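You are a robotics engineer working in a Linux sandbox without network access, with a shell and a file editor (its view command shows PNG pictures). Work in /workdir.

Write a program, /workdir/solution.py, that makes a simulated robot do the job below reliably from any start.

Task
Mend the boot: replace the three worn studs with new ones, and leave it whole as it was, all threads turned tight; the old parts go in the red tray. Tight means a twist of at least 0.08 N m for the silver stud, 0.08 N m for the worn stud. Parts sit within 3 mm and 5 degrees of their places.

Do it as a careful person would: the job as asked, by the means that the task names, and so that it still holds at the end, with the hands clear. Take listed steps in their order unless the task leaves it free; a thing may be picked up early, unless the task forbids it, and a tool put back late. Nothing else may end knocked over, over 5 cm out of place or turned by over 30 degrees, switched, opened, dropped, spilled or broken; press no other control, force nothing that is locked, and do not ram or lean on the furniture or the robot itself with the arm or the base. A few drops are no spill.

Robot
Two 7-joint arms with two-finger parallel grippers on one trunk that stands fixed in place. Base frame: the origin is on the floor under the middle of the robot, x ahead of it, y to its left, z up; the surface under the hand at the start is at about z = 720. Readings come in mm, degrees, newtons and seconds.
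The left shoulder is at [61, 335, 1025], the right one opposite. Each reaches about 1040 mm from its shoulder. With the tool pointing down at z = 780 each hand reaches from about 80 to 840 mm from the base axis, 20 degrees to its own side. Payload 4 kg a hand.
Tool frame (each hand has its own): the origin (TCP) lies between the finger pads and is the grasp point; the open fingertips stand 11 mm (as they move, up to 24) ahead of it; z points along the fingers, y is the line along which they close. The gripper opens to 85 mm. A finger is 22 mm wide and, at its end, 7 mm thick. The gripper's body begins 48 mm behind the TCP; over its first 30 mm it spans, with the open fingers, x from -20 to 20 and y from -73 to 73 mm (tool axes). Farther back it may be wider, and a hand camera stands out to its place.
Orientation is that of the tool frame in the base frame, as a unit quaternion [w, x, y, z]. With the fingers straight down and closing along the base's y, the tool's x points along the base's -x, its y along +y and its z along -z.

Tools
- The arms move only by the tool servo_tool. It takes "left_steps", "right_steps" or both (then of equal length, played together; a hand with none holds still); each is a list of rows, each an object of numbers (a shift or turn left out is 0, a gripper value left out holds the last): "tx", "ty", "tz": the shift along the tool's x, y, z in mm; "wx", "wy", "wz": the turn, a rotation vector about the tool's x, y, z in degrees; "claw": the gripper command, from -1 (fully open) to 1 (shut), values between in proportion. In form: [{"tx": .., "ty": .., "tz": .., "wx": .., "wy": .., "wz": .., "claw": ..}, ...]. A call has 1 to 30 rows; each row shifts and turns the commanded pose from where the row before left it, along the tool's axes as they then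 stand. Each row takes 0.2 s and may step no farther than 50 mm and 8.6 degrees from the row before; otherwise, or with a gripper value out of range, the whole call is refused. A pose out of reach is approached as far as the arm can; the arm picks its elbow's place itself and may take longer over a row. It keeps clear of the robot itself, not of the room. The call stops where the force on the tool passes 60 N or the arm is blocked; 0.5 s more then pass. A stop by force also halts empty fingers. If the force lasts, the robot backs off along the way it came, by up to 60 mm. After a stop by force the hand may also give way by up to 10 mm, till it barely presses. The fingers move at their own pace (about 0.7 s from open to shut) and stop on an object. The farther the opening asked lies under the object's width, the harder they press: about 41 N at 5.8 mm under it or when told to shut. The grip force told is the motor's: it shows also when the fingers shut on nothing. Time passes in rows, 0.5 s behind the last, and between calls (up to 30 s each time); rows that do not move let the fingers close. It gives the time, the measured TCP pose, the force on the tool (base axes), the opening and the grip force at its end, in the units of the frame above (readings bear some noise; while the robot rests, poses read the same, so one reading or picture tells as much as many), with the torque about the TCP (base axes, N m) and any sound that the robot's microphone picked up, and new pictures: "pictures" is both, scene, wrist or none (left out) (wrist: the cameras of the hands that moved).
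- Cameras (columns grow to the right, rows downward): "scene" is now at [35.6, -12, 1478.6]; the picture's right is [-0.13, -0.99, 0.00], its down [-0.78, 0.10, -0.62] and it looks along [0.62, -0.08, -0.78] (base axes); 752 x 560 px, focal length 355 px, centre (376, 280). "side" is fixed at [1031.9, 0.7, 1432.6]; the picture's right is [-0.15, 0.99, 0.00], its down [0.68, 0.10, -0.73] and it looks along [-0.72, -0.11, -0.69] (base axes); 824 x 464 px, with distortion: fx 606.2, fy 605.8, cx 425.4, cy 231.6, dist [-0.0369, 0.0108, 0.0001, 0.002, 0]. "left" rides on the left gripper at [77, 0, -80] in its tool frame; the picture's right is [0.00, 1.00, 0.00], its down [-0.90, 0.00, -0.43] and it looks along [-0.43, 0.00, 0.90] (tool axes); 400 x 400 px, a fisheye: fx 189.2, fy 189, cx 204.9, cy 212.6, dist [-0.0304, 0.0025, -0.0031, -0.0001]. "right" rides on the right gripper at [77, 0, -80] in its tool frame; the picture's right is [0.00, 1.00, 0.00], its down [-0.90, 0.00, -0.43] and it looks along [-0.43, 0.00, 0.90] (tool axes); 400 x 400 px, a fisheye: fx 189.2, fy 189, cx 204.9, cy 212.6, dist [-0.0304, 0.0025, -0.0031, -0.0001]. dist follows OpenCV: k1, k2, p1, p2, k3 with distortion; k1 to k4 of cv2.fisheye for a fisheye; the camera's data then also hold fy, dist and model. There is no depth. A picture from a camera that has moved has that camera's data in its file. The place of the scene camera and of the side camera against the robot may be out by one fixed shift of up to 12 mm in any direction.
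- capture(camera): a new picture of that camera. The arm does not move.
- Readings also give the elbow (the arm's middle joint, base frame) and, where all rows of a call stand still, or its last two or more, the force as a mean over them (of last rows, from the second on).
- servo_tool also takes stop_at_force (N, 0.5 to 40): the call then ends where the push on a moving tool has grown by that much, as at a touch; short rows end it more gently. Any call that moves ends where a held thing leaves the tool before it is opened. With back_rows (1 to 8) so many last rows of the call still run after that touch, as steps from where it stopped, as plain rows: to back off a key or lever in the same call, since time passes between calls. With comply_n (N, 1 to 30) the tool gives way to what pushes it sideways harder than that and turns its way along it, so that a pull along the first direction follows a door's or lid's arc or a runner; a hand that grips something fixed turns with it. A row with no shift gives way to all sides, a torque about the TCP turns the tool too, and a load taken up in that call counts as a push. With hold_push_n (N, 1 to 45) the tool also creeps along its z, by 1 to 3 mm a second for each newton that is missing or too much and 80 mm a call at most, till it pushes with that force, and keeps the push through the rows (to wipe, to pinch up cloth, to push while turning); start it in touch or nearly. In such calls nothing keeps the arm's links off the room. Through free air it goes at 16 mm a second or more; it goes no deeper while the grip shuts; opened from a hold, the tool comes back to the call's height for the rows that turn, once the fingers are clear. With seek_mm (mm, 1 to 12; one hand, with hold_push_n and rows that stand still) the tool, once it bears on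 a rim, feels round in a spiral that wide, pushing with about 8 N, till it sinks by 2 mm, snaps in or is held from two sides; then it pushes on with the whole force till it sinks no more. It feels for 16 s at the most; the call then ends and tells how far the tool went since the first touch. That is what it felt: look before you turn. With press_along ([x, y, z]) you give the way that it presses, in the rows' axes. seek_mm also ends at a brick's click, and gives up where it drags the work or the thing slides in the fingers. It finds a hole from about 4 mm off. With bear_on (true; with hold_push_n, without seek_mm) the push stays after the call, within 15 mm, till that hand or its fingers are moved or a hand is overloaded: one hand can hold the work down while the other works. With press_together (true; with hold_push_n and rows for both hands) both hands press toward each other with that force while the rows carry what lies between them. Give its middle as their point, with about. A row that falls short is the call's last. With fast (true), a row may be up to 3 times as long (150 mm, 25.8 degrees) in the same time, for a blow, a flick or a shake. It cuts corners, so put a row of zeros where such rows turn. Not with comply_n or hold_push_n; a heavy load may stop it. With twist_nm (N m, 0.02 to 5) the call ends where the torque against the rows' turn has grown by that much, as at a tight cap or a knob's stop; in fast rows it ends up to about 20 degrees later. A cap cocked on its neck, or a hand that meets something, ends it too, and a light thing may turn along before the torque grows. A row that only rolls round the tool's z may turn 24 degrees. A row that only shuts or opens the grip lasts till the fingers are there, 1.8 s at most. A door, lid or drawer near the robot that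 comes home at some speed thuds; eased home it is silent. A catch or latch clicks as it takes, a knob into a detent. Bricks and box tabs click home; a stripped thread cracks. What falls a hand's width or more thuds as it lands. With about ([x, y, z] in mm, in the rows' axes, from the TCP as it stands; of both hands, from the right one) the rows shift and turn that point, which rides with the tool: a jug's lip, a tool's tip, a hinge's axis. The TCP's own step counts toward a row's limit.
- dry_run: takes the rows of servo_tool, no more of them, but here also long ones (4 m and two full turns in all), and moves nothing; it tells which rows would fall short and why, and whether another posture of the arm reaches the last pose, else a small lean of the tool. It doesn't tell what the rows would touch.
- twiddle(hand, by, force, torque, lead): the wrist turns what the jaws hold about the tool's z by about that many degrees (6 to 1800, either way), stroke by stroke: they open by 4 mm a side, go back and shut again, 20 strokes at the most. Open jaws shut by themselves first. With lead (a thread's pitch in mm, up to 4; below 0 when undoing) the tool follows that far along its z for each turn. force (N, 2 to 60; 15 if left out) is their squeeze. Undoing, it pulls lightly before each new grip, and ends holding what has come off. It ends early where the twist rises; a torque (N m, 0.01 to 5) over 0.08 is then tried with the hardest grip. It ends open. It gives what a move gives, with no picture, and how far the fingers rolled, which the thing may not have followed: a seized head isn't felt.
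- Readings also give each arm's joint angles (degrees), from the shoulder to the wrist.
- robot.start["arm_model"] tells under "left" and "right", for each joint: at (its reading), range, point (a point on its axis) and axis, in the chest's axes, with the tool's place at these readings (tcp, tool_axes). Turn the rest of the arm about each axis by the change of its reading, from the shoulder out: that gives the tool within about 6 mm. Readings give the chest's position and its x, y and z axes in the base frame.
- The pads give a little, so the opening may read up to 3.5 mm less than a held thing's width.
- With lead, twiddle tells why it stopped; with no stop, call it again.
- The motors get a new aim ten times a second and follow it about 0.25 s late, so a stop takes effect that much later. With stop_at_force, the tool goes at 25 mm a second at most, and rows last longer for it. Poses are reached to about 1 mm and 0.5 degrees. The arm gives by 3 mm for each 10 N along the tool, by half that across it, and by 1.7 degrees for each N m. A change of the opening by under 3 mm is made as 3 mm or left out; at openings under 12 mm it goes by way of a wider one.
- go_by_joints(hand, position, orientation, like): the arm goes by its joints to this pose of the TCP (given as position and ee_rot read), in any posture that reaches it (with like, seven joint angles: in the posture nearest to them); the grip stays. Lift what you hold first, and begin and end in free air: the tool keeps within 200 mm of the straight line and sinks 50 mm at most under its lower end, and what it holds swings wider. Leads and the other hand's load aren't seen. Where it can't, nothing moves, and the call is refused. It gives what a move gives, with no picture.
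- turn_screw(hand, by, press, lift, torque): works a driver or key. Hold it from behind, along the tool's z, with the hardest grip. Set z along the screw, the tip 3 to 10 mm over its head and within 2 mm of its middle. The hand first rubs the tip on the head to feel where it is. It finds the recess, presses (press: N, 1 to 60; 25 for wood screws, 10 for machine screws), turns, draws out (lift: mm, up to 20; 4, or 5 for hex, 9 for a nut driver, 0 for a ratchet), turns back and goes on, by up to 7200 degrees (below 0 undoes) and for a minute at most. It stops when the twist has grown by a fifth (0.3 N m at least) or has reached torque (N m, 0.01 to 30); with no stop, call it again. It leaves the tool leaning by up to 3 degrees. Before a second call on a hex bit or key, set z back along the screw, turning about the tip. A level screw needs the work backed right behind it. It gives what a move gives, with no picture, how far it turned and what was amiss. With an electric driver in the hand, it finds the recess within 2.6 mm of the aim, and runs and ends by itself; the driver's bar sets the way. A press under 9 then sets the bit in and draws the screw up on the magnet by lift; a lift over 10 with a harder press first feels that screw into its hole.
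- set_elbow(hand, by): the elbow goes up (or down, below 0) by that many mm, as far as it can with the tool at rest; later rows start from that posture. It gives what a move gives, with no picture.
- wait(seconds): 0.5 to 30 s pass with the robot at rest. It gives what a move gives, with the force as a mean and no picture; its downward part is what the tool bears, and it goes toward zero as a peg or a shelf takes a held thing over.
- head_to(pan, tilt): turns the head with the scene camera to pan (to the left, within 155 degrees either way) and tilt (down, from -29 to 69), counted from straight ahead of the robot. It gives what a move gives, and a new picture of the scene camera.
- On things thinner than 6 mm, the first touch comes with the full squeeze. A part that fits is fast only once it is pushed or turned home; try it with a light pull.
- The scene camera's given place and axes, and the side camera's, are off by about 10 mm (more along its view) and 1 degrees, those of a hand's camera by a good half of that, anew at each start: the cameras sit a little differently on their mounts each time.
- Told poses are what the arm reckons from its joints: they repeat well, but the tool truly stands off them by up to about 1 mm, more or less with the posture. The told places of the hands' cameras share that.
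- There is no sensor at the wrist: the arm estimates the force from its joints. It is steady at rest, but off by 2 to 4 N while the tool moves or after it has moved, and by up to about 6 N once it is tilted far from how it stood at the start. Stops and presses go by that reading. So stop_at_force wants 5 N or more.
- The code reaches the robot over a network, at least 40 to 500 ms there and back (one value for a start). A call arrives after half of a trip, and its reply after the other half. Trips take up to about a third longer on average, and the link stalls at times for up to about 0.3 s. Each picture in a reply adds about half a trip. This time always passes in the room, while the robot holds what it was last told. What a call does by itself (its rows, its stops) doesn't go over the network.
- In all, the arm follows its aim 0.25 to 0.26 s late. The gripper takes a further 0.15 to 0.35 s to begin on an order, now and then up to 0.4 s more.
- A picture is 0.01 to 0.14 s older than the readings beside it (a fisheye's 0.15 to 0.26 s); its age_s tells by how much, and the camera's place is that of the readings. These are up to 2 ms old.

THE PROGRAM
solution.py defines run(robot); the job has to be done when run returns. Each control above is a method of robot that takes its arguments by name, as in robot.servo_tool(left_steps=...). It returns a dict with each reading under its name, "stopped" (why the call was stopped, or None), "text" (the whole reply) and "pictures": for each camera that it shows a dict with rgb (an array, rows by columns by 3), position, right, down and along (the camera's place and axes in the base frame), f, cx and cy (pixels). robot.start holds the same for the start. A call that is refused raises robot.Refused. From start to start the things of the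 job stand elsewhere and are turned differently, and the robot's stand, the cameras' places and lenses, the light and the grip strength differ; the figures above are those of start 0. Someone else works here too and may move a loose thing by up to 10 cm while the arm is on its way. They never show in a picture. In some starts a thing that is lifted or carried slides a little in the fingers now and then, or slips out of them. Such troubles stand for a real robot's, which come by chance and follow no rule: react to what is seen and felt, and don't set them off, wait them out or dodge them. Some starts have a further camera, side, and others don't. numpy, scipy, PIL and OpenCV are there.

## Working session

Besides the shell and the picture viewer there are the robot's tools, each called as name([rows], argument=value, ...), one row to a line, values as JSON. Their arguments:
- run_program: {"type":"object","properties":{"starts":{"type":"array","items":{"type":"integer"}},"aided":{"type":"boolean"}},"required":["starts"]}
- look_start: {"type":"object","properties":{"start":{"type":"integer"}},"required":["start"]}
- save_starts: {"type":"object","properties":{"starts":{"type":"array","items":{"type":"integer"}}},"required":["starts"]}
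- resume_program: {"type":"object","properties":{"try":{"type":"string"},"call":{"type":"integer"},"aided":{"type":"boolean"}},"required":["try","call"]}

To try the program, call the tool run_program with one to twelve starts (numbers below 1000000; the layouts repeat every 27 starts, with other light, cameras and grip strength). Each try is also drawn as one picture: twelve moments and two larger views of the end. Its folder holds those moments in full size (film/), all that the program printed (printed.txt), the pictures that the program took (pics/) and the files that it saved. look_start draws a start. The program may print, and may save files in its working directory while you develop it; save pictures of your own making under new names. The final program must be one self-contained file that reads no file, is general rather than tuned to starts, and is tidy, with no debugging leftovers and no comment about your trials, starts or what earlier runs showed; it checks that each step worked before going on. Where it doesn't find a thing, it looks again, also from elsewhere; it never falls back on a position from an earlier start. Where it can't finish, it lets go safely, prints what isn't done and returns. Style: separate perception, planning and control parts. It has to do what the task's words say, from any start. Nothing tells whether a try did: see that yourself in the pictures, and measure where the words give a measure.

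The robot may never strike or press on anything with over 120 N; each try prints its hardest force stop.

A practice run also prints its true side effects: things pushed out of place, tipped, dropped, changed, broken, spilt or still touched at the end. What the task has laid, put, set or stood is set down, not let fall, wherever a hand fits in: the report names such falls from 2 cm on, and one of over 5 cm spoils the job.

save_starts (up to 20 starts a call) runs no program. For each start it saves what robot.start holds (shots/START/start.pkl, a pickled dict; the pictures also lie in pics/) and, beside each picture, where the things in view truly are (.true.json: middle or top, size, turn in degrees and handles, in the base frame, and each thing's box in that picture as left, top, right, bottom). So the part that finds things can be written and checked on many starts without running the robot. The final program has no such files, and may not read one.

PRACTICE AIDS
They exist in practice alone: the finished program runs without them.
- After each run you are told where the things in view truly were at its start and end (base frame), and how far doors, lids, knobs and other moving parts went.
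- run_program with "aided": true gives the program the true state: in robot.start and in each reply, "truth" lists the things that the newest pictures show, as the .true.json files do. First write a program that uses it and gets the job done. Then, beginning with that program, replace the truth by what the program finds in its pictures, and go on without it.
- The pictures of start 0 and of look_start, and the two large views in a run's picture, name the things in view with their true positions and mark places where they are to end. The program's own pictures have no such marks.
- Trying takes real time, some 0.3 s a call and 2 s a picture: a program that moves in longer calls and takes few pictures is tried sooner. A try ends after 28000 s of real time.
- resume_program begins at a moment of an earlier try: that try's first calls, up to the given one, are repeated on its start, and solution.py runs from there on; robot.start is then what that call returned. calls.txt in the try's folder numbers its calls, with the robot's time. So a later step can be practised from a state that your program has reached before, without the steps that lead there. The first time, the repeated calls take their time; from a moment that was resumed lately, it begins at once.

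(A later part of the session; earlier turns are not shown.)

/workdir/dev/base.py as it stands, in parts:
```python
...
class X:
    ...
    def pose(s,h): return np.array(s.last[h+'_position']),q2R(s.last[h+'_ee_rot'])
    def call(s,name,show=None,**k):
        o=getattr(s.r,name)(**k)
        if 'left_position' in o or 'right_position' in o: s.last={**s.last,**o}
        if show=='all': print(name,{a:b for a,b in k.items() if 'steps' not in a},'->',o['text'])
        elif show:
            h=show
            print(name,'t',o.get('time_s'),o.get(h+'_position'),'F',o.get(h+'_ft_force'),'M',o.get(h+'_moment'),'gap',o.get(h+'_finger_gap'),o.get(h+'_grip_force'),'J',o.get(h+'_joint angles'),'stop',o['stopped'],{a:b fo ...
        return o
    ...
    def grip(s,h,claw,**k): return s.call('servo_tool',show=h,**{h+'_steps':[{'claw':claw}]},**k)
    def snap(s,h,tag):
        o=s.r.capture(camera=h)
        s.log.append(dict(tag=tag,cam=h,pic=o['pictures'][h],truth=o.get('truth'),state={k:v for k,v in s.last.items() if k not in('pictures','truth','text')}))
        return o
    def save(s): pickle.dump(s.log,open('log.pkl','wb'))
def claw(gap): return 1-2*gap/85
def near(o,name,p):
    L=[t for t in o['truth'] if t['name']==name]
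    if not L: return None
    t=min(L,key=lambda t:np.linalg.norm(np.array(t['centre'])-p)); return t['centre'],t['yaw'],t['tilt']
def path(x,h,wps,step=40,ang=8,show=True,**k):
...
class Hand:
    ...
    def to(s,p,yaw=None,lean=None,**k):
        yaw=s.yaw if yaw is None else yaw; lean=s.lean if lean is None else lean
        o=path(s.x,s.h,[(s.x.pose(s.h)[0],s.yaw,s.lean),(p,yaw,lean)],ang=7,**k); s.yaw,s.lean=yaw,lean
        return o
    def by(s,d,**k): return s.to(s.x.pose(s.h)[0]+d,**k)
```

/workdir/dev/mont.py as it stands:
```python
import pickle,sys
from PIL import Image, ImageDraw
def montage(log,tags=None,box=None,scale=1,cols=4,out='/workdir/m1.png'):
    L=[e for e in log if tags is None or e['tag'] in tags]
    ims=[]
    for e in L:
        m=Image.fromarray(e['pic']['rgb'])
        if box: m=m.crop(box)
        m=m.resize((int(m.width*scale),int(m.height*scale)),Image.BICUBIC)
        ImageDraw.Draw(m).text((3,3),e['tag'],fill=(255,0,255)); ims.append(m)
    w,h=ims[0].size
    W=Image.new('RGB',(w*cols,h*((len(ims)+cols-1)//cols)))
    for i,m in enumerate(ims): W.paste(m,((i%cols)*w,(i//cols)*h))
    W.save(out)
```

```bash
cd /workdir; head -14 runs/006_start0/printed.txt | cut -c1-200; python3 -c "
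import sys;sys.path.insert(0,'dev')
from mont import *
L=pickle.load(open('runs/006_start0/log.pkl','rb'))
montage(L,['l0','l1','l2','l4','l5','l6','l8','l9','l10','l12'],box=(150,170,270,310),scale=3,cols=5)"
```

```text
wait t 69.7 [514.9, -227.3, 800.0] F [0.0, -0.1, 2.4] M [-0.06, -0.02, -0.03] gap 36.3 0.0 J [-16.4, 49.9, -48.1, 99.9, 46.3, 52.1, 38.2] stop None {}
servo_tool t 72.2 [516.1, -247.8, 812.9] F [-0.9, -0.6, -1.8] M [0.29, -0.05, -0.14] gap 36.3 0.1 J [-59.8, 91.4, -77.2, 94.6, 28.2, 52.8, 85.1] stop None {}
    l0 ([516.0, -228.0, 749.0], -90.0, 91)
servo_tool t 74.1 [515.1, -247.1, 772.3] F [-2.1, -0.3, 0.1] M [-0.07, -0.25, -0.21] gap 36.3 0.0 J [-59.0, 95.1, -74.5, 92.6, 29.8, 52.6, 87.9] stop None {}
servo_tool t 75.7 [515.1, -247.5, 763.9] F [-2.3, -0.2, 0.1] M [-0.15, -0.3, -0.33] gap 36.3 0.0 J [-59.4, 95.8, -73.9, 92.9, 30.5, 51.5, 88.4] stop None {}
servo_tool t 76.6 [516.2, -247.0, 762.7] F [-2.1, -0.8, -0.9] M [0.09, -0.21, -0.18] gap 36.3 0.1 J [-59.1, 95.9, -73.8, 92.4, 30.3, 51.9, 88.3] stop None {}
    l1 ([516.0, -228.0, 749.0], -90.0, 91)
servo_tool t 78.5 [516.0, -247.2, 763.1] F [-2.0, -0.3, -1.2] M [0.25, -0.29, -0.25] gap 19.1 40.9 J [-59.2, 95.9, -73.8, 92.5, 30.3, 51.9, 88.3] stop None {}
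    l2 ([517.0, -228.0, 749.0], -70.0, 92)
in hand [-0.20659657 -0.54763992 28.63402536]
servo_tool t 79.7 [515.2, -247.0, 802.6] F [-3.7, 0.0, -3.9] M [0.44, -0.3, -0.38] gap 19.1 40.9 J [-59.4, 91.9, -76.1, 94.1, 28.2, 52.8, 86.3] stop None {}
    l3 ([516.0, -228.0, 789.0], -84.0, 92)
servo_tool t 83.4 [540.9, -151.6, 806.8] F [0.8, -1.4, 3.7] M [0.44, 0.19, -0.19] gap 19.1 41.0 J [17.7, 58.4, -33.3, 74.8, 49.5, 81.6, 27.1] stop None {}
    l4 ([575.0, -180.0, 737.0], 28.0, 91)
```

View /workdir/m1.png

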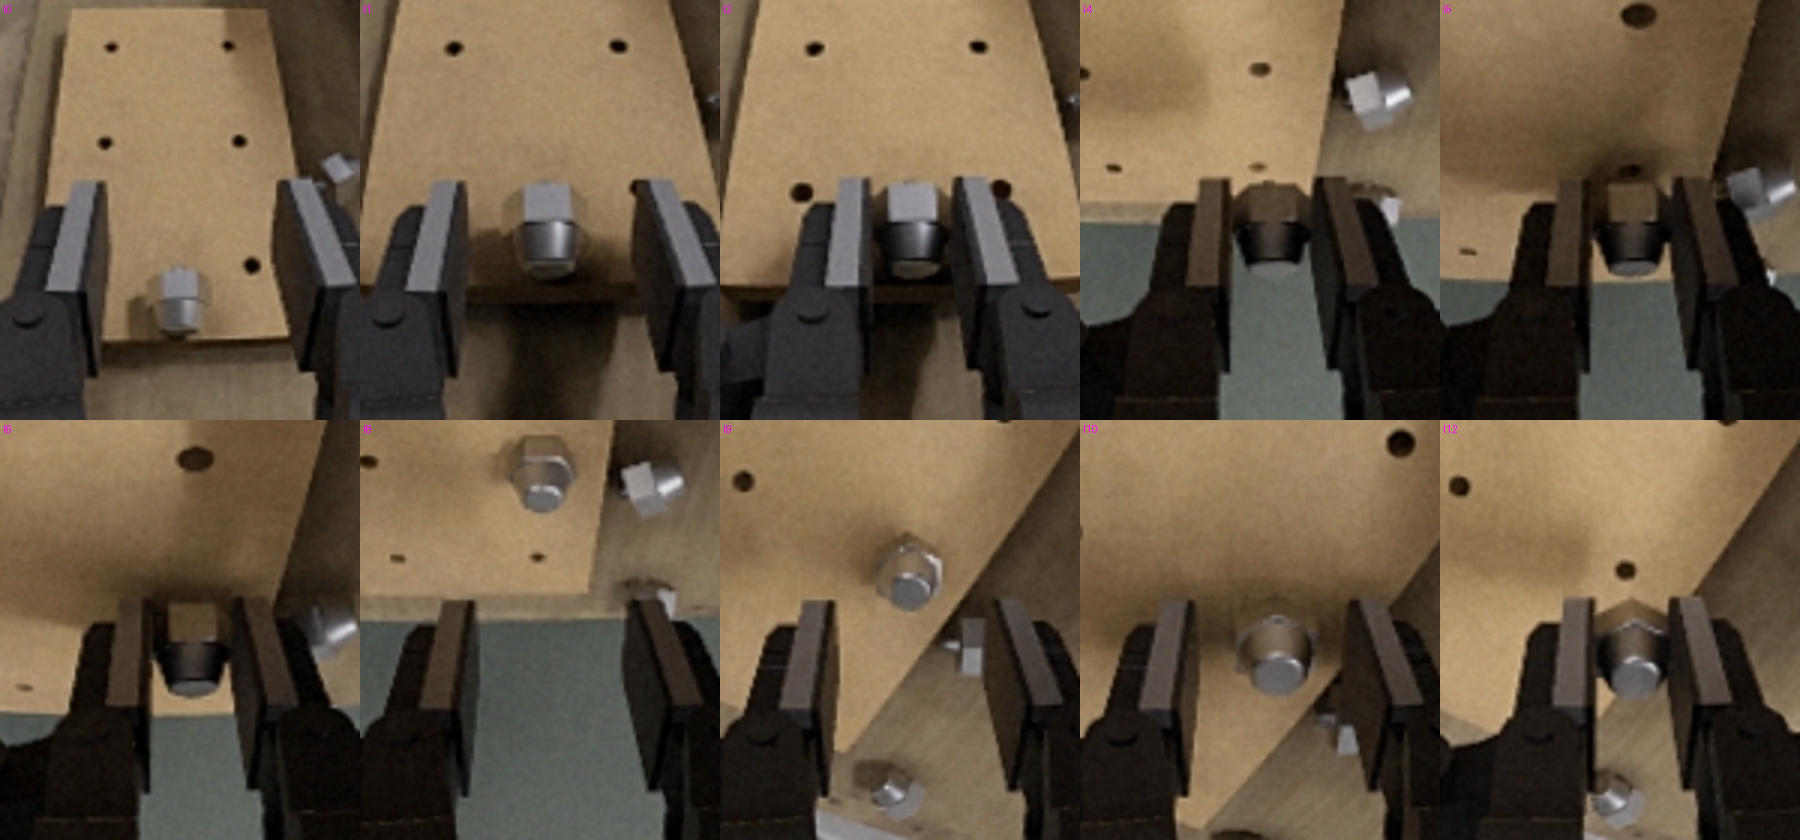

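```bash
cd /workdir; tail -12 runs/006_start0/calls.txt; cat dev/base.py > solution.py; cat >> solution.py <<'E'
def run(robot):
    x=X(robot); h='right'; Z=np.array([0,0,1.])
    x.call('wait',show=h,seconds=0.5)
    H=Hand(x,h,-60,0)
    S='silver stud';W='worn stud'
    def tr(tag,p,S=S): print('   ',tag,near(x.snap(h,tag),S,p))
    try:
        hole=np.array([540,-165,741.]); K=np.array([641,-107,852.])
        H.to([540,-165,920],-120); H.to(K+Z*50); H.to(K+Z*25.5,step=10); H.to(K+Z*25.5)
        x.grip(h,1); tr('u0',K,W)
        for i in range(3):
            o=x.call('twiddle',show=h,hand=h,by=-1800,lead=-1.0,force=40); tr(f'u{i+1}',K,W)
            if 'come off' in o['text']: break
        H.by(Z*25); tr('u5',K,W)
        H.to([560,-60,920]);H.to([528,79,800],-111); H.to([528,79,761],step=10,stop_at_force=6); tr('t0',[528,79,740],W)
        x.grip(h,claw(30)); H.by(Z*50); tr('t1',[528,79,740],W)
        H.to(hole+Z*60,-120); H.to(hole+Z*26,step=10); H.to(hole+Z*26); x.grip(h,1)
        p,R=x.pose(h); print('in hand',R.T@(hole-p))
        H.to(hole+Z*180); H.to(K+Z*50); tr('i0',K); H.to(K+Z*34,step=10); H.to(K+Z*34); tr('i1',K)
        H.to(K+Z*24,step=1,stop_at_force=6); x.call('wait',show=h,seconds=.5); tr('i2',K)
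        for i in range(8):
            o=x.call('twiddle',show=h,hand=h,by=360,lead=1.0,force=40,torque=0.15); tr(f'j{i+1}',K)
            if o['stopped'] or 'stopped' in o['text']: print(o['text'][-300:]);break
        H.by(Z*40); tr('end',K)
    finally: x.save()
E
```

```text
62 92.6 s capture
63 93.9 s servo_tool
64 94.1 s capture
65 96.4 s servo_tool
66 96.6 s capture
67 98.5 s servo_tool
68 99.4 s servo_tool
69 99.6 s capture
70 101.1 s servo_tool
71 101.3 s capture
72 102.8 s servo_tool
73 103.0 s capture
```

resume_program(try="006_start0", call=66, aided=true)

```text
start 0: the program crashed; ended at 282 s after 14 calls; force stops 0; side effects: stud worn is still touched; picture: runs/007_start0/film.png
truly, at the start (base frame, mm): silver stud middle [590.0, -254.0, 737.0], turned 157.0 degrees; silver stud middle [686.0, 93.0, 858.0], turned -90.0 degrees; silver stud middle [634.0, -50.0, 858.0], turned -90.0 degrees; silver stud middle [575.0, -180.0, 737.0], turned 28.0 degrees; silver stud middle [482.0, -22.0, 737.0], turned 119.0 degrees; silver stud middle [693.0, -107.0, 858.0], turned -90.0 degrees; worn stud middle [644.0, 93.0, 856.0], turned -90.0 degrees; worn stud middle [693.0, -50.0, 856.0], turned -90.0 degrees; worn stud middle [641.0, -107.0, 856.0], turned -90.0 degrees; stud tray top [528.0, 79.0, 733.0], turned -21.0 degrees; red tray middle [528.0, 79.0, 740.0], turned -21.0 degrees; blue football boot middle [665.0, -15.0, 790.0], turned -90.0 degrees; stud changing board middle [615.0, -15.0, 730.0], turned -90.0 degrees; new rubber outsole middle [620.0, 320.0, 731.0], turned -180.0 degrees
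truly, at the end (base frame, mm): silver stud middle [590.0, -254.0, 737.0], turned 157.0 degrees; silver stud middle [686.0, 93.0, 858.0], turned -90.0 degrees; silver stud middle [634.0, -50.0, 858.0], turned -90.0 degrees; silver stud middle [575.0, -180.0, 737.0], turned 28.0 degrees; silver stud middle [540.0, -164.0, 747.0], turned 89.0 degrees; silver stud middle [693.0, -107.0, 858.0], turned -90.0 degrees; worn stud middle [644.0, 93.0, 856.0], turned -90.0 degrees; worn stud middle [693.0, -50.0, 856.0], turned -90.0 degrees; worn stud middle [641.0, -107.0, 866.0], turned -130.0 degrees; stud tray top [528.0, 79.0, 733.0], turned -21.0 degrees; blue football boot middle [665.0, -15.0, 790.0], turned -90.0 degrees; stud changing board middle [615.0, -15.0, 730.0], turned -90.0 degrees; red tray middle [528.0, 79.0, 740.0], turned -21.0 degrees; lasted black shoe middle [515.0, 590.0, 786.0], turned -90.0 degrees
28.9, 67.4, 17.8] stop None {}
servo_tool t 101.8 [641.1, -106.2, 900.7] F [-1.7, 0.4, 2.5] M [-0.19, -0.22, -0.06] gap 32.3 0.0 J [6.2, 55.2, -38.8, 54.8, 31.5, 79.1, 22.4] stop None {}
servo_tool t 103.2 [641.9, -107.1, 877.7] F [-0.6, -1.7, 2.0] M [0.43, -0.04, -0.06] gap 32.3 0.1 J [5.8, 55.9, -38.1, 57.9, 32.2, 75.0, 21.4] stop None {}
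servo_tool t 104.1 [640.6, -106.8, 877.7] F [-1.3, 0.7, 1.6] M [-0.11, -0.13, -0.11] gap 32.3 0.1 J [5.8, 56.1, -38.2, 57.6, 31.9, 75.5, 21.7] stop None {}
servo_tool t 105.6 [640.4, -106.7, 877.6] F [-1.3, 1.0, 1.8] M [-0.13, -0.08, -0.09] gap 16.8 39.7 J [5.8, 56.1, -38.2, 57.6, 31.9, 75.5, 21.7] stop None {}
    u0 ([641.0, -107.0, 856.0], -90.0, 0)
twiddle t 173.8 [640.9, -106.8, 880.4] F [-0.1, 0.0, 1.9] M [-0.13, 0.12, -0.15] gap 25.7 0.0 J [3.1, 59.0, -48.2, 56.3, 40.5, 79.5, 168.0] stop None {'fingers rolled': -691.0, 'strokes': 6}
    u1 ([641.0, -107.0, 858.0], -120.0, 0)
twiddle t 244.9 [641.0, -106.6, 883.0] F [-1.6, -0.8, 2.3] M [0.05, -0.19, -0.07] gap 25.7 0.0 J [5.4, 56.6, -40.7, 56.6, 34.2, 77.4, 160.9] stop None {'fingers rolled': -710.0, 'strokes': 5}
    u2 ([641.0, -107.0, 860.0], -130.0, 0)
twiddle t 280.9 [641.4, -106.9, 889.3] F [-1.2, -1.3, 0.5] M [0.15, -0.05, -0.21] gap 16.8 40.6 J [5.7, 56.1, -40.0, 56.0, 33.3, 77.9, 161.2] stop it has come off its thread and is still held {'fingers rolled': -360.0, 'strokes': 3}
    u3 ([641.0, -107.0, 866.0], -130.0, 0)
Traceback (most recent call last):
  File "solution.py", line 82, in run
    H.by(Z*25); tr('u5',K,W)
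    ~~~~^^^^^^
  File "solution.py", line 68, in by
    def by(s,d,**k): return s.to(s.x.pose(s.h)[0]+d,**k)
                            ~~~~^^^^^^^^^^^^^^^^^^^^^^^^
  File "solution.py", line 66, in to
    o=path(s.x,s.h,[(s.x.pose(s.h)[0],s.yaw,s.lean),(p,yaw,lean)],ang=7,**k); s.yaw,s.lean=yaw,lean
  File "solution.py", line 60, in path
    o=x.call('servo_tool',show=h if show else None,**{h+'_steps':rows},**k)
  File "solution.py", line 14, in call
    o=getattr(s.r,name)(**k)
Refused: row 1 steps farther than a row can; nothing moved
```

```bash
cd /workdir; cat runs/007_start0/printed.txt | cut -c1-330 | sed 's/ J \[[^]]*\]//'
```

```text
wait t 98.0 [539.4, -164.2, 800.9] F [-0.2, 1.2, 2.3] M [-0.18, 0.05, -0.16] gap 32.3 0.1 stop None {}
servo_tool t 100.5 [539.5, -164.8, 920.6] F [0.7, -0.5, 1.1] M [0.19, 0.18, -0.24] gap 32.3 0.1 stop None {}
servo_tool t 101.8 [641.1, -106.2, 900.7] F [-1.7, 0.4, 2.5] M [-0.19, -0.22, -0.06] gap 32.3 0.0 stop None {}
servo_tool t 103.2 [641.9, -107.1, 877.7] F [-0.6, -1.7, 2.0] M [0.43, -0.04, -0.06] gap 32.3 0.1 stop None {}
servo_tool t 104.1 [640.6, -106.8, 877.7] F [-1.3, 0.7, 1.6] M [-0.11, -0.13, -0.11] gap 32.3 0.1 stop None {}
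servo_tool t 105.6 [640.4, -106.7, 877.6] F [-1.3, 1.0, 1.8] M [-0.13, -0.08, -0.09] gap 16.8 39.7 stop None {}
    u0 ([641.0, -107.0, 856.0], -90.0, 0)
twiddle t 173.8 [640.9, -106.8, 880.4] F [-0.1, 0.0, 1.9] M [-0.13, 0.12, -0.15] gap 25.7 0.0 stop None {'fingers rolled': -691.0, 'strokes': 6}
    u1 ([641.0, -107.0, 858.0], -120.0, 0)
twiddle t 244.9 [641.0, -106.6, 883.0] F [-1.6, -0.8, 2.3] M [0.05, -0.19, -0.07] gap 25.7 0.0 stop None {'fingers rolled': -710.0, 'strokes': 5}
    u2 ([641.0, -107.0, 860.0], -130.0, 0)
twiddle t 280.9 [641.4, -106.9, 889.3] F [-1.2, -1.3, 0.5] M [0.15, -0.05, -0.21] gap 16.8 40.6 stop it has come off its thread and is still held {'fingers rolled': -360.0, 'strokes': 3}
    u3 ([641.0, -107.0, 866.0], -130.0, 0)
Traceback (most recent call last):
  File "solution.py", line 82, in run
    H.by(Z*25); tr('u5',K,W)
    ~~~~^^^^^^
  File "solution.py", line 68, in by
    def by(s,d,**k): return s.to(s.x.pose(s.h)[0]+d,**k)
                            ~~~~^^^^^^^^^^^^^^^^^^^^^^^^
  File "solution.py", line 66, in to
    o=path(s.x,s.h,[(s.x.pose(s.h)[0],s.yaw,s.lean),(p,yaw,lean)],ang=7,**k); s.yaw,s.lean=yaw,lean
  File "solution.py", line 60, in path
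    o=x.call('servo_tool',show=h if show else None,**{h+'_steps':rows},**k)
  File "solution.py", line 14, in call
    o=getattr(s.r,name)(**k)
Refused: row 1 steps farther than a row can; nothing moved
```

```bash
cd /workdir; tail -2 runs/007_start0/calls.txt; cat >> dev/base.py <<'E'
def sync(H):
    p,R=H.x.pose(H.h); y=np.degrees(np.arctan2(-R[0,1],R[1,1])); j=H.x.last[H.h+'_joint angles'][6]
    H.yaw=y+360*round((j-140-y)/360); H.lean=0
E
cat dev/base.py > solution.py; cat >> solution.py <<'E'
def run(robot):
    x=X(robot); h='right'; Z=np.array([0,0,1.])
    x.call('wait',show=h,seconds=0.5)
    H=Hand(x,h,-60,0); sync(H)
    S='silver stud';W='worn stud'
    def tr(tag,p,S=S): print('   ',tag,near(x.snap(h,tag),S,p))
    try:
        hole=np.array([540,-165,741.]); K=np.array([641,-107,852.])
        H.by(Z*25); tr('u5',K,W)
        H.to([560,-60,920]);H.to([528,79,800],-111); H.to([528,79,761],step=10,stop_at_force=6); tr('t0',[528,79,740],W)
        x.grip(h,claw(30)); H.by(Z*50); tr('t1',[528,79,740],W)
        H.to(hole+Z*60,-120); H.to(hole+Z*26,step=10); H.to(hole+Z*26); x.grip(h,1)
        p,R=x.pose(h); print('in hand',R.T@(hole-p))
        H.to(hole+Z*180); H.to(K+Z*50); tr('i0',K); H.to(K+Z*34,step=10); H.to(K+Z*34); tr('i1',K)
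        H.to(K+Z*24,step=1,stop_at_force=6); x.call('wait',show=h,seconds=.5); tr('i2',K)
        for i in range(8):
            o=x.call('twiddle',show=h,hand=h,by=360,lead=1.0,force=40,torque=0.15); tr(f'j{i+1}',K)
            if o['stopped'] or 'stopped' in o['text']: print(o['text'][-300:]);break
        sync(H); H.by(Z*40); tr('end',K)
    finally: x.save()
E
```

```text
78 280.9 s twiddle
79 281.1 s capture
```

resume_program(try="007_start0", call=79, aided=true)

```text
start 0: the program ran to its end; ended at 467 s after 35 calls; force stops 0; side effects: none; picture: runs/008_start0/film.png
truly, at the start (base frame, mm): silver stud middle [590.0, -254.0, 737.0], turned 157.0 degrees; silver stud middle [686.0, 93.0, 858.0], turned -90.0 degrees; silver stud middle [634.0, -50.0, 858.0], turned -90.0 degrees; silver stud middle [575.0, -180.0, 737.0], turned 28.0 degrees; silver stud middle [482.0, -22.0, 737.0], turned 119.0 degrees; silver stud middle [693.0, -107.0, 858.0], turned -90.0 degrees; worn stud middle [644.0, 93.0, 856.0], turned -90.0 degrees; worn stud middle [693.0, -50.0, 856.0], turned -90.0 degrees; worn stud middle [641.0, -107.0, 856.0], turned -90.0 degrees; stud tray top [528.0, 79.0, 733.0], turned -21.0 degrees; red tray middle [528.0, 79.0, 740.0], turned -21.0 degrees; blue football boot middle [665.0, -15.0, 790.0], turned -90.0 degrees; stud changing board middle [615.0, -15.0, 730.0], turned -90.0 degrees; new rubber outsole middle [620.0, 320.0, 731.0], turned -180.0 degrees
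truly, at the end (base frame, mm): silver stud middle [590.0, -254.0, 737.0], turned 157.0 degrees; silver stud middle [687.0, 93.0, 858.0], turned -90.0 degrees; silver stud middle [634.0, -50.0, 858.0], turned -90.0 degrees; silver stud middle [575.0, -180.0, 737.0], turned 28.0 degrees; silver stud middle [641.0, -107.0, 858.0], turned -126.0 degrees; silver stud middle [693.0, -107.0, 858.0], turned -90.0 degrees; worn stud middle [645.0, 93.0, 856.0], turned -90.0 degrees; worn stud middle [693.0, -50.0, 856.0], turned -90.0 degrees; worn stud middle [529.0, 81.0, 742.0], turned 100.0 degrees; stud tray top [528.0, 79.0, 733.0], turned -21.0 degrees; blue football boot middle [665.0, -15.0, 790.0], turned -90.0 degrees; stud changing board middle [615.0, -15.0, 730.0], turned -90.0 degrees; red tray middle [528.0, 79.0, 740.0], turned -21.0 degrees; lasted black shoe middle [515.0, 590.0, 786.0], turned -90.0 degrees
02, 0.25, 0.11] gap 16.8 40.7 J [17.2, 50.6, -8.6, 58.0, 7.1, 71.7, 35.1] stop None {}
servo_tool t 309.0 [641.6, -107.4, 886.4] F [0.1, -1.5, 2.0] M [0.21, 0.13, 0.0] gap 16.8 40.7 J [17.1, 51.1, -8.7, 56.9, 6.9, 72.8, 35.4] stop None {}
    i1 ([642.0, -107.0, 867.0], 90.0, 2)
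servo_tool t 312.2 [641.0, -106.5, 881.8] F [-1.5, 0.3, 3.2] M [0.21, -0.14, 0.1] gap 16.8 40.8 J [17.3, 50.8, -8.5, 58.4, 7.0, 71.1, 34.7] stop stopped in row 10 (right hand): the force on the tool changed by as much as was asked; the commanded pose now lies on the row's line, as far along as the tool got {}
wait t 313.4 [641.0, -106.5, 881.8] F [-0.5, 1.8, 2.7] M [0.2, -0.15, 0.09] gap 16.8 40.4 J [17.2, 50.8, -8.6, 58.5, 7.0, 71.0, 34.7] stop None {}
    i2 ([641.0, -107.0, 863.0], 89.0, 0)
twiddle t 336.9 [640.9, -106.4, 881.3] F [-1.3, 0.6, 3.2] M [-0.12, -0.06, -0.11] gap 25.7 0.2 J [33.7, 52.4, 29.9, 58.9, -23.9, 74.2, -127.6] stop None {'fingers rolled': 360.0, 'strokes': 3}
    j1 ([641.0, -107.0, 862.0], 90.0, 0)
twiddle t 369.9 [640.5, -106.9, 881.0] F [-0.2, -1.3, 3.0] M [0.18, 0.08, -0.04] gap 25.7 0.2 J [33.3, 52.3, 28.5, 58.7, -22.4, 74.1, -128.3] stop None {'fingers rolled': 360.0, 'strokes': 3}
    j2 ([641.0, -107.0, 861.0], 90.0, 0)
twiddle t 402.5 [640.7, -105.9, 880.3] F [-0.3, -1.6, 2.0] M [0.29, 0.05, -0.05] gap 25.7 0.0 J [33.2, 52.2, 27.8, 58.8, -21.6, 73.8, -128.9] stop None {'fingers rolled': 360.0, 'strokes': 3}
    j3 ([641.0, -107.0, 860.0], 90.0, 0)
twiddle t 436.1 [640.6, -106.4, 879.8] F [-1.5, -0.5, 2.4] M [0.06, -0.09, -0.09] gap 25.7 0.0 J [32.7, 52.3, 27.2, 58.6, -21.5, 73.9, -129.1] stop None {'fingers rolled': 360.0, 'strokes': 3}
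    j4 ([641.0, -107.0, 859.0], 90.0, 0)
twiddle t 464.8 [640.7, -106.5, 879.1] F [-0.5, -1.1, 2.3] M [0.09, -0.04, -0.04] gap 25.7 0.1 J [30.6, 52.0, 22.1, 57.8, -17.1, 73.7, -109.5] stop the twist at the wrist rose to the torque asked for {'fingers rolled': 181.0, 'strokes': 3}
    j5 ([641.0, -107.0, 858.0], -126.0, 0)
6, 52.0, 22.1, 57.8, -17.1, 73.7, -109.5]
right_elbow: [350.1, -165.1, 1282.1]
chest position: [0.1, 0.1, 1024.9]
chest axes: [[1.0, 0.0, 0.0], [0.0, 1.0, 0.0], [0.0, 0.0, 1.0]]
head pan, tilt: [-7.5, 51.6]
fingers rolled: 181.0
strokes: 3
stopped: the twist at the wrist rose to the torque asked for
servo_tool t 466.9 [640.3, -105.9, 918.1] F [-0.3, -1.9, 2.3] M [0.19, -0.06, -0.04] gap 25.7 0.1 J [30.2, 49.5, 22.2, 55.4, -17.0, 77.8, -109.6] stop None {}
    end ([641.0, -107.0, 858.0], -126.0, 0)
```

```bash
cd /workdir; cat runs/008_start0/printed.txt | cut -c1-230 | sed 's/ J \[[^]]*\]//' | head -22; tail -36 runs/008_start0/calls.txt | tr '\n' ';'; cat dev/base.py > solution.py; cat >> solution.py <<'E'
def run(robot):
    x=X(robot); h='right'; Z=np.array([0,0,1.])
    x.call('wait',seconds=0.5)
    H=Hand(x,h,-60,0); sync(H)
    S='silver stud';W='worn stud'
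    def tr(tag,p,S=S): return near(x.snap(h,tag),S,p)
    def yaw(): p,R=x.pose(h); return round(np.degrees(np.arctan2(-R[0,1],R[1,1])),1)
    try:
        for K,y0,n in ((np.array([641,-107,852.]),-126,14),(np.array([634,-50,852.]),-120,30)):
            H.to(K+Z*60,y0,show=False); H.to(K+Z*25.5,step=10,show=False); H.to(K+Z*25.5,show=False)
            o=x.call('wait',seconds=1); print('free',o['right_moment'])
            x.grip(h,1)
            for i in range(n):
                o=x.call('servo_tool',right_steps=[dict(wz=2),{},{},{}])
                t=tr('k',K) if i%3==0 else ''
                print(i,yaw(),o['right_moment'][2],o['right_finger_gap'],t,[(k,v) for k,v in o.items() if 'sound' in k or 'hear' in k],o['stopped'])
            x.grip(h,claw(30)); sync(H); H.by(Z*40,show=False); print(tr('k',K))
    finally: x.save()
E
```

```text
wait t 282.5 [641.6, -107.0, 889.2] F [-1.3, -1.4, 0.6] M [0.15, -0.07, -0.21] gap 16.8 40.6 stop None {}
servo_tool t 283.5 [641.4, -106.1, 914.0] F [0.0, -0.1, 0.3] M [0.05, 0.07, 0.02] gap 16.8 40.8 stop None {}
    u5 ([641.0, -106.0, 891.0], -130.0, 0)
servo_tool t 285.2 [559.8, -61.7, 920.3] F [-0.1, -0.5, 1.3] M [0.24, 0.11, -0.13] gap 16.8 40.7 stop None {}
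servo_tool t 289.9 [528.0, 79.1, 800.4] F [-1.6, -0.6, 1.8] M [0.02, -0.09, 0.05] gap 16.8 41.2 stop None {}
servo_tool t 292.5 [528.3, 79.7, 765.5] F [0.4, -1.1, 3.4] M [0.12, 0.28, -0.03] gap 16.8 41.0 stop stopped in row 4 (right hand): the force on the tool changed by as much as was asked; 
    t0 ([529.0, 81.0, 742.0], 100.0, 0)
servo_tool t 294.2 [528.3, 79.7, 765.4] F [0.4, -1.0, 2.8] M [0.11, 0.26, -0.03] gap 30.4 0.1 stop None {}
servo_tool t 295.3 [527.5, 79.8, 815.2] F [-1.0, -1.1, 2.7] M [0.26, 0.01, -0.17] gap 30.4 0.0 stop None {}
    t1 ([529.0, 81.0, 742.0], 100.0, 0)
servo_tool t 298.6 [540.0, -163.8, 802.8] F [-1.3, 0.2, 1.2] M [-0.12, 0.01, -0.03] gap 30.4 0.1 stop None {}
servo_tool t 300.8 [539.8, -166.5, 767.5] F [-0.2, 0.5, 2.0] M [0.0, 0.07, -0.14] gap 30.4 0.1 stop None {}
servo_tool t 301.8 [540.1, -165.4, 766.2] F [0.4, -0.9, 0.8] M [0.19, 0.04, 0.03] gap 30.4 0.0 stop None {}
servo_tool t 303.3 [540.3, -165.2, 766.4] F [-0.7, -0.9, 1.3] M [0.29, -0.03, -0.18] gap 16.8 40.7 stop None {}
in hand [-0.03624869 -0.15841871 25.40203908]
servo_tool t 305.0 [539.6, -164.1, 921.3] F [1.1, -1.0, 1.1] M [0.13, 0.24, -0.18] gap 16.8 40.6 stop None {}
servo_tool t 306.6 [641.1, -106.5, 901.7] F [-1.3, -0.3, 1.7] M [0.07, -0.05, 0.03] gap 16.8 41.0 stop None {}
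    i0 ([642.0, -106.0, 883.0], 90.0, 1)
servo_tool t 308.1 [640.5, -106.8, 886.0] F [0.9, -0.7, 1.9] M [0.02, 0.25, 0.11] gap 16.8 40.7 stop None {}
servo_tool t 309.0 [641.6, -107.4, 886.4] F [0.1, -1.5, 2.0] M [0.21, 0.13, 0.0] gap 16.8 40.7 stop None {}
    i1 ([642.0, -107.0, 867.0], 90.0, 2)
servo_tool t 312.2 [641.0, -106.5, 881.8] F [-1.5, 0.3, 3.2] M [0.21, -0.14, 0.1] gap 16.8 40.8 stop stopped in row 10 (right hand): the force on the tool changed by as much as was asked
79 281.1 s capture;80 282.5 s wait;81 283.5 s servo_tool;82 283.8 s capture;83 285.2 s servo_tool;84 289.9 s servo_tool;85 292.5 s servo_tool;86 292.7 s capture;87 294.2 s servo_tool;88 295.3 s servo_tool;89 295.6 s capture;90 298.6 s servo_tool;91 300.8 s servo_tool;92 301.8 s servo_tool;93 303.3 s servo_tool;94 305.0 s servo_tool;95 306.6 s servo_tool;96 306.8 s capture;97 308.1 s servo_tool;98 309.0 s servo_tool;99 309.3 s capture;100 312.2 s servo_tool;101 313.4 s wait;102 313.6 s capture;103 336.9 s twiddle;104 337.1 s capture;105 369.9 s twiddle;106 370.1 s capture;107 402.5 s twiddle;108 402.7 s capture;109 436.1 s twiddle;110 436.3 s capture;111 464.8 s twiddle;112 465.1 s capture;113 466.9 s servo_tool;114 467.1 s capture;
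```

resume_program(try="008_start0", call=114, aided=true)

```text
start 0: the program ran to its end; ended at 566 s after 76 calls; force stops 0; side effects: none; picture: runs/009_start0/film.png
truly, at the start (base frame, mm): silver stud middle [590.0, -254.0, 737.0], turned 157.0 degrees; silver stud middle [686.0, 93.0, 858.0], turned -90.0 degrees; silver stud middle [634.0, -50.0, 858.0], turned -90.0 degrees; silver stud middle [575.0, -180.0, 737.0], turned 28.0 degrees; silver stud middle [482.0, -22.0, 737.0], turned 119.0 degrees; silver stud middle [693.0, -107.0, 858.0], turned -90.0 degrees; worn stud middle [644.0, 93.0, 856.0], turned -90.0 degrees; worn stud middle [693.0, -50.0, 856.0], turned -90.0 degrees; worn stud middle [641.0, -107.0, 856.0], turned -90.0 degrees; stud tray top [528.0, 79.0, 733.0], turned -21.0 degrees; red tray middle [528.0, 79.0, 740.0], turned -21.0 degrees; blue football boot middle [665.0, -15.0, 790.0], turned -90.0 degrees; stud changing board middle [615.0, -15.0, 730.0], turned -90.0 degrees; new rubber outsole middle [620.0, 320.0, 731.0], turned -180.0 degrees
truly, at the end (base frame, mm): silver stud middle [590.0, -254.0, 737.0], turned 157.0 degrees; silver stud middle [687.0, 93.0, 858.0], turned -90.0 degrees; silver stud middle [634.0, -50.0, 858.0], turned -90.0 degrees; silver stud middle [575.0, -180.0, 737.0], turned 28.0 degrees; silver stud middle [641.0, -107.0, 858.0], turned -124.0 degrees; silver stud middle [693.0, -107.0, 858.0], turned -90.0 degrees; worn stud middle [645.0, 93.0, 856.0], turned -90.0 degrees; worn stud middle [693.0, -50.0, 856.0], turned -90.0 degrees; worn stud middle [529.0, 81.0, 742.0], turned 100.0 degrees; stud tray top [528.0, 79.0, 733.0], turned -21.0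 degrees; blue football boot middle [666.0, -15.0, 790.0], turned -90.0 degrees; stud changing board middle [615.0, -15.0, 730.0], turned -90.0 degrees; red tray middle [528.0, 79.0, 740.0], turned -21.0 degrees; new rubber outsole middle [620.0, 320.0, 731.0], turned -180.0 degrees; lasted black shoe middle [515.0, 590.0, 786.0], turned -90.0 degrees
free [0.2, 0.21, -0.05]
servo_tool t 479.9 [641.0, -106.3, 877.6] F [-1.3, 0.8, 2.6] M [0.2, 0.49, -0.01] gap 19.1 41.3 J [16.1, 51.5, -11.1, 58.0, 8.8, 71.2, 28.0] stop None {}
0 -127.5 0.22 19.1 ([641.0, -107.0, 858.0], -127.0, 0) [] None
1 -129.9 0.18 19.1  [] None
2 -131.8 0.29 19.1  [] None
3 -134.0 0.01 19.1 ([641.0, -107.0, 858.0], -127.0, 0) [] None
4 -135.9 0.0 19.1  [] None
5 -138.1 -0.12 18.8  [] None
6 -140.1 0.08 18.8 ([641.0, -107.0, 858.0], -126.0, 0) [] None
7 -141.9 0.06 18.8  [] None
8 -144.4 -0.14 18.5  [] None
9 -146.0 -0.12 18.2 ([641.0, -107.0, 858.0], -126.0, 0) [] None
10 -148.2 -0.1 18.2  [] None
11 -150.1 -0.37 17.5  [] None
12 -152.1 -0.07 17.2 ([641.0, -107.0, 858.0], -124.0, 0) [] None
13 -154.0 0.01 16.8  [] None
servo_tool t 504.5 [641.3, -106.6, 877.8] F [-1.0, -0.1, 1.6] M [0.08, 0.07, 0.02] gap 30.4 0.0 J [18.8, 51.0, -4.7, 58.3, 3.7, 70.9, 3.0] stop None {}
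([641.0, -107.0, 858.0], -124.0, 0)
free [0.13, 0.09, 0.01]
servo_tool t 513.3 [634.0, -50.3, 878.1] F [2.6, -2.1, 2.5] M [0.34, 0.24, -0.02] gap 16.8 40.8 J [21.5, 54.2, -11.4, 52.3, 9.5, 74.6, 29.1] stop None {}
0 -121.6 0.19 16.8 ([634.0, -50.0, 858.0], -90.0, 0) [] None
1 -123.0 0.28 17.2  [] None
2 -124.8 0.41 17.5  [] None
3 -127.0 0.6 17.5 ([634.0, -50.0, 858.0], -90.0, 0) [] None
4 -128.8 0.42 18.2  [] None
5 -131.1 0.3 18.5  [] None
6 -133.0 0.37 18.5 ([634.0, -50.0, 858.0], -90.0, 0) [] None
7 -135.0 0.38 18.8  [] None
8 -137.1 0.36 18.8  [] None
9 -139.3 0.45 18.8 ([634.0, -50.0, 858.0], -90.0, 0) [] None
10 -141.5 0.35 19.1  [] None
11 -143.4 0.3 19.1  [] None
12 -145.2 0.3 19.1 ([634.0, -50.0, 858.0], -90.0, 0) [] None
13 -147.5 0.39 19.1  [] None
14 -149.5 0.31 19.1  [] None
15 -151.4 0.29 19.1 ([634.0, -50.0, 858.0], -90.0, 0) [] None
16 -153.7 0.04 19.1  [] None
17 -155.6 0.2 19.1  [] None
18 -157.7 0.09 19.1 ([634.0, -50.0, 858.0], -90.0, 0) [] None
19 -159.7 0.09 19.1  [] None
20 -161.8 0.03 18.8  [] None
21 -163.8 -0.06 18.8 ([634.0, -50.0, 858.0], -90.0, 0) [] None
22 -165.9 -0.08 18.5  [] None
23 -167.8 0.01 18.5  [] None
24 -169.9 -0.07 18.2 ([634.0, -50.0, 858.0], -90.0, 0) [] None
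25 -171.7 -0.1 18.2  [] None
26 -173.8 -0.17 17.5  [] None
27 -176.0 -0.32 17.2 ([634.0, -50.0, 858.0], -89.0, 0) [] None
28 -177.7 -0.02 16.8  [] None
29 -180.0 -0.01 16.8  [] None
servo_tool t 564.1 [633.6, -49.8, 878.2] F [-0.7, -2.1, 2.1] M [0.25, -0.02, -0.03] gap 30.4 0.1 J [26.4, 53.1, 1.4, 53.4, -1.3, 73.4, -25.2] stop None {}
([634.0, -50.0, 858.0], -90.0, 0)
```

```bash
cd /workdir; cat runs/009_start0/printed.txt | cut -c1-230 | sed 's/ J \[[^]]*\]//'
```

```text
free [0.2, 0.21, -0.05]
servo_tool t 479.9 [641.0, -106.3, 877.6] F [-1.3, 0.8, 2.6] M [0.2, 0.49, -0.01] gap 19.1 41.3 stop None {}
0 -127.5 0.22 19.1 ([641.0, -107.0, 858.0], -127.0, 0) [] None
1 -129.9 0.18 19.1  [] None
2 -131.8 0.29 19.1  [] None
3 -134.0 0.01 19.1 ([641.0, -107.0, 858.0], -127.0, 0) [] None
4 -135.9 0.0 19.1  [] None
5 -138.1 -0.12 18.8  [] None
6 -140.1 0.08 18.8 ([641.0, -107.0, 858.0], -126.0, 0) [] None
7 -141.9 0.06 18.8  [] None
8 -144.4 -0.14 18.5  [] None
9 -146.0 -0.12 18.2 ([641.0, -107.0, 858.0], -126.0, 0) [] None
10 -148.2 -0.1 18.2  [] None
11 -150.1 -0.37 17.5  [] None
12 -152.1 -0.07 17.2 ([641.0, -107.0, 858.0], -124.0, 0) [] None
13 -154.0 0.01 16.8  [] None
servo_tool t 504.5 [641.3, -106.6, 877.8] F [-1.0, -0.1, 1.6] M [0.08, 0.07, 0.02] gap 30.4 0.0 stop None {}
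([641.0, -107.0, 858.0], -124.0, 0)
free [0.13, 0.09, 0.01]
servo_tool t 513.3 [634.0, -50.3, 878.1] F [2.6, -2.1, 2.5] M [0.34, 0.24, -0.02] gap 16.8 40.8 stop None {}
0 -121.6 0.19 16.8 ([634.0, -50.0, 858.0], -90.0, 0) [] None
1 -123.0 0.28 17.2  [] None
2 -124.8 0.41 17.5  [] None
3 -127.0 0.6 17.5 ([634.0, -50.0, 858.0], -90.0, 0) [] None
4 -128.8 0.42 18.2  [] None
5 -131.1 0.3 18.5  [] None
6 -133.0 0.37 18.5 ([634.0, -50.0, 858.0], -90.0, 0) [] None
7 -135.0 0.38 18.8  [] None
8 -137.1 0.36 18.8  [] None
9 -139.3 0.45 18.8 ([634.0, -50.0, 858.0], -90.0, 0) [] None
10 -141.5 0.35 19.1  [] None
11 -143.4 0.3 19.1  [] None
12 -145.2 0.3 19.1 ([634.0, -50.0, 858.0], -90.0, 0) [] None
13 -147.5 0.39 19.1  [] None
14 -149.5 0.31 19.1  [] None
15 -151.4 0.29 19.1 ([634.0, -50.0, 858.0], -90.0, 0) [] None
16 -153.7 0.04 19.1  [] None
17 -155.6 0.2 19.1  [] None
18 -157.7 0.09 19.1 ([634.0, -50.0, 858.0], -90.0, 0) [] None
19 -159.7 0.09 19.1  [] None
20 -161.8 0.03 18.8  [] None
21 -163.8 -0.06 18.8 ([634.0, -50.0, 858.0], -90.0, 0) [] None
22 -165.9 -0.08 18.5  [] None
23 -167.8 0.01 18.5  [] None
24 -169.9 -0.07 18.2 ([634.0, -50.0, 858.0], -90.0, 0) [] None
25 -171.7 -0.1 18.2  [] None
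26 -173.8 -0.17 17.5  [] None
27 -176.0 -0.32 17.2 ([634.0, -50.0, 858.0], -89.0, 0) [] None
28 -177.7 -0.02 16.8  [] None
29 -180.0 -0.01 16.8  [] None
servo_tool t 564.1 [633.6, -49.8, 878.2] F [-0.7, -2.1, 2.1] M [0.25, -0.02, -0.03] gap 30.4 0.1 stop None {}
([634.0, -50.0, 858.0], -90.0, 0)
```

```bash
cd /workdir; cat dev/base.py > solution.py; cat >> solution.py <<'E'
def run(robot):
    x=X(robot); h='right'; Z=np.array([0,0,1.])
    x.call('wait',seconds=0.5)
    H=Hand(x,h,-60,0); sync(H)
    S='silver stud';W='worn stud'; K=np.array([641.3,-107,852.])
    def tr(tag,p=K,S=S): return near(x.snap(h,tag),S,p+Z*10)
    def sv(tag,rows,**k):
        t=x.last['time_s'];o=x.call('servo_tool',right_steps=rows,**k)
        print(tag,round(o['time_s']-t,1),o['right_position'],'F',o['right_ft_force'],o.get('right_mean force',''),'Mz',o['right_moment'][2],'gap',o['right_finger_gap'],'J7',o['right_joint angles'][6],(o['stopped'] or '')[:60],[(a,b) for a,b in o.items() if not a.startswith(('left','right','chest','head','time_s','text','pictures','truth','stopped'))])
    try:
        H.to(K+Z*40,-10,show=False)
        sv('rest',[{},{}])
        for i in range(6): sv('small',[dict(tx=0.3)])
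        sv('rest',[{},{}])
        sv('roll',[dict(wz=24)]*12); sv('rest',[{},{}]); sv('roll',[dict(wz=-24)]*12); sv('rest',[{},{}])
        for off in (3,2,1.3,0):
            print('=== offset',off)
            P=K+[0,off,0]
            H.to(P+Z*34,-10,show=False); H.to(P+Z*34,show=False)
            sv('touch',[dict(tz=1)]*8,stop_at_force=6); print(tr('a'))
            sv('turn',[dict(wz=15)]*12,hold_push_n=6); print(tr('b'))
            sv('pull',[dict(tz=-2)]*3+[{}]*3); print(tr('c'))
            sv('rest',[{}]*3)
            sv('back',[dict(tz=2)]*2)
            sv('unturn',[dict(wz=-15,tz=-.2)]*13)
            sv('lift',[dict(tz=-2)]*4,stop_at_force=10); print(tr('d')); sync(H)
    finally: x.save()
E
```

```text
(no output)
```

resume_program(try="008_start0", call=99, aided=true)

```text
start 0: the program ran to its end; ended at 420 s after 66 calls; force stops 0; side effects: stud is still touched; picture: runs/010_start0/film.png
truly, at the start (base frame, mm): silver stud middle [590.0, -254.0, 737.0], turned 157.0 degrees; silver stud middle [686.0, 93.0, 858.0], turned -90.0 degrees; silver stud middle [634.0, -50.0, 858.0], turned -90.0 degrees; silver stud middle [575.0, -180.0, 737.0], turned 28.0 degrees; silver stud middle [482.0, -22.0, 737.0], turned 119.0 degrees; silver stud middle [693.0, -107.0, 858.0], turned -90.0 degrees; worn stud middle [644.0, 93.0, 856.0], turned -90.0 degrees; worn stud middle [693.0, -50.0, 856.0], turned -90.0 degrees; worn stud middle [641.0, -107.0, 856.0], turned -90.0 degrees; stud tray top [528.0, 79.0, 733.0], turned -21.0 degrees; red tray middle [528.0, 79.0, 740.0], turned -21.0 degrees; blue football boot middle [665.0, -15.0, 790.0], turned -90.0 degrees; stud changing board middle [615.0, -15.0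, 730.0], turned -90.0 degrees; new rubber outsole middle [620.0, 320.0, 731.0], turned -180.0 degrees
truly, at the end (base frame, mm): silver stud middle [590.0, -254.0, 737.0], turned 157.0 degrees; silver stud middle [685.0, 93.0, 858.0], turned -90.0 degrees; silver stud middle [634.0, -50.0, 858.0], turned -90.0 degrees; silver stud middle [575.0, -180.0, 737.0], turned 28.0 degrees; silver stud middle [643.0, -105.0, 872.0], turned -85.0 degrees; silver stud middle [694.0, -107.0, 858.0], turned -90.0 degrees; worn stud middle [643.0, 93.0, 856.0], turned -90.0 degrees; worn stud middle [693.0, -50.0, 856.0], turned -90.0 degrees; worn stud middle [529.0, 81.0, 742.0], turned 100.0 degrees; stud tray top [528.0, 80.0, 733.0], turned -21.0 degrees; blue football boot middle [665.0, -15.0, 790.0], turned -90.0 degrees; stud changing board middle [615.0, -14.0, 730.0], turned -90.0 degrees; red tray middle [528.0, 80.0, 740.0], turned -21.0 degrees; lasted black shoe middle [515.0, 590.0, 786.0], turned -90.0 degrees
h 1.6 [641.9, -107.9, 882.9] F [1.1, -2.8, 2.2]  Mz -0.01 gap 19.1 J7 119.8 stopped in row 4 (right hand): the force on the tool changed []
([642.0, -108.0, 863.0], 102.0, 0)
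turn 5.8 [640.6, -107.7, 882.4] F [-3.5, -4.1, 4.3]  Mz -0.03 gap 19.1 J7 -45.8  []
([642.0, -108.0, 862.0], -79.0, 0)
pull 2.3 [640.7, -107.6, 882.5] F [-2.4, -3.6, -1.8] [-2.36, -3.27, -2.15] Mz -0.03 gap 19.1 J7 -45.7  []
([642.0, -108.0, 862.0], -80.0, 0)
rest 1.6 [640.7, -107.7, 882.5] F [-2.3, -3.5, -2.1] [-2.34, -3.35, -2.1] Mz -0.03 gap 18.8 J7 -45.7  []
back 1.1 [640.7, -107.6, 882.5] F [-3.5, -3.9, 1.7]  Mz -0.02 gap 18.8 J7 -45.6  []
unturn 4.1 [640.8, -104.0, 884.3] F [-0.4, -0.8, 2.0]  Mz -0.1 gap 18.8 J7 134.1  []
lift 1.5 [641.6, -105.3, 893.3] F [-0.5, 0.4, 0.1]  Mz -0.04 gap 18.8 J7 134.5  []
([642.0, -105.0, 873.0], 113.0, 0)
=== offset 1.3
touch 2.3 [641.1, -105.7, 883.2] F [-0.7, -0.7, 2.3]  Mz -0.02 gap 18.8 J7 120.3 stopped in row 8 (right hand): the force on the tool changed []
([641.0, -105.0, 863.0], 98.0, 0)
turn 5.7 [641.9, -105.3, 882.9] F [0.7, -0.4, 7.8]  Mz -0.12 gap 18.8 J7 -45.5  []
([643.0, -105.0, 863.0], -82.0, 1)
pull 2.3 [641.1, -105.6, 886.8] F [-0.4, 0.4, 3.2] [-0.32, -0.94, 0.56] Mz 0.0 gap 18.8 J7 -45.4  []
([642.0, -106.0, 867.0], -83.0, 0)
rest 1.7 [641.1, -105.7, 886.8] F [-0.4, 0.4, 3.1] [-0.38, 0.43, 3.1] Mz 0.0 gap 18.8 J7 -45.4  []
back 1.2 [641.0, -107.7, 882.8] F [-3.8, -4.0, 4.5]  Mz -0.24 gap 18.8 J7 -45.5  []
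unturn 4.0 [643.0, -107.6, 884.0] F [1.9, -2.8, -2.4]  Mz -0.09 gap 16.8 J7 134.1  []
lift 1.5 [641.4, -104.8, 892.8] F [0.1, -0.5, 1.4]  Mz -0.11 gap 16.8 J7 134.2  []
([641.0, -105.0, 872.0], -85.0, 0)
=== offset 0
touch 1.8 [640.5, -107.3, 884.0] F [-0.2, -2.0, 2.6]  Mz -0.07 gap 16.8 J7 120.0 stopped in row 6 (right hand): the force on the tool changed []
([642.0, -107.0, 863.0], -100.0, 0)
turn 5.8 [642.1, -107.3, 883.2] F [0.3, -2.6, 6.8]  Mz 0.0 gap 16.8 J7 -46.1  []
([642.0, -107.0, 862.0], 81.0, 0)
pull 2.3 [642.1, -107.3, 883.3] F [4.3, -1.7, -2.3] [4.38, -1.58, -2.24] Mz -0.01 gap 16.8 J7 -45.9  []
([642.0, -107.0, 862.0], 80.0, 0)
rest 1.7 [642.0, -107.3, 883.3] F [4.1, -1.7, -2.3] [4.22, -1.66, -2.26] Mz -0.02 gap 16.8 J7 -45.9  []
back 1.1 [642.0, -107.3, 883.3] F [2.7, -2.4, 3.1]  Mz -0.02 gap 16.8 J7 -45.9  []
unturn 4.0 [640.3, -107.0, 885.4] F [-2.2, -2.6, 2.5]  Mz -0.16 gap 16.8 J7 134.6  []
lift 1.6 [640.9, -105.6, 893.1] F [0.4, -0.6, 1.1]  Mz -0.18 gap 16.8 J7 134.7  []
([643.0, -105.0, 872.0], -85.0, 0)
```

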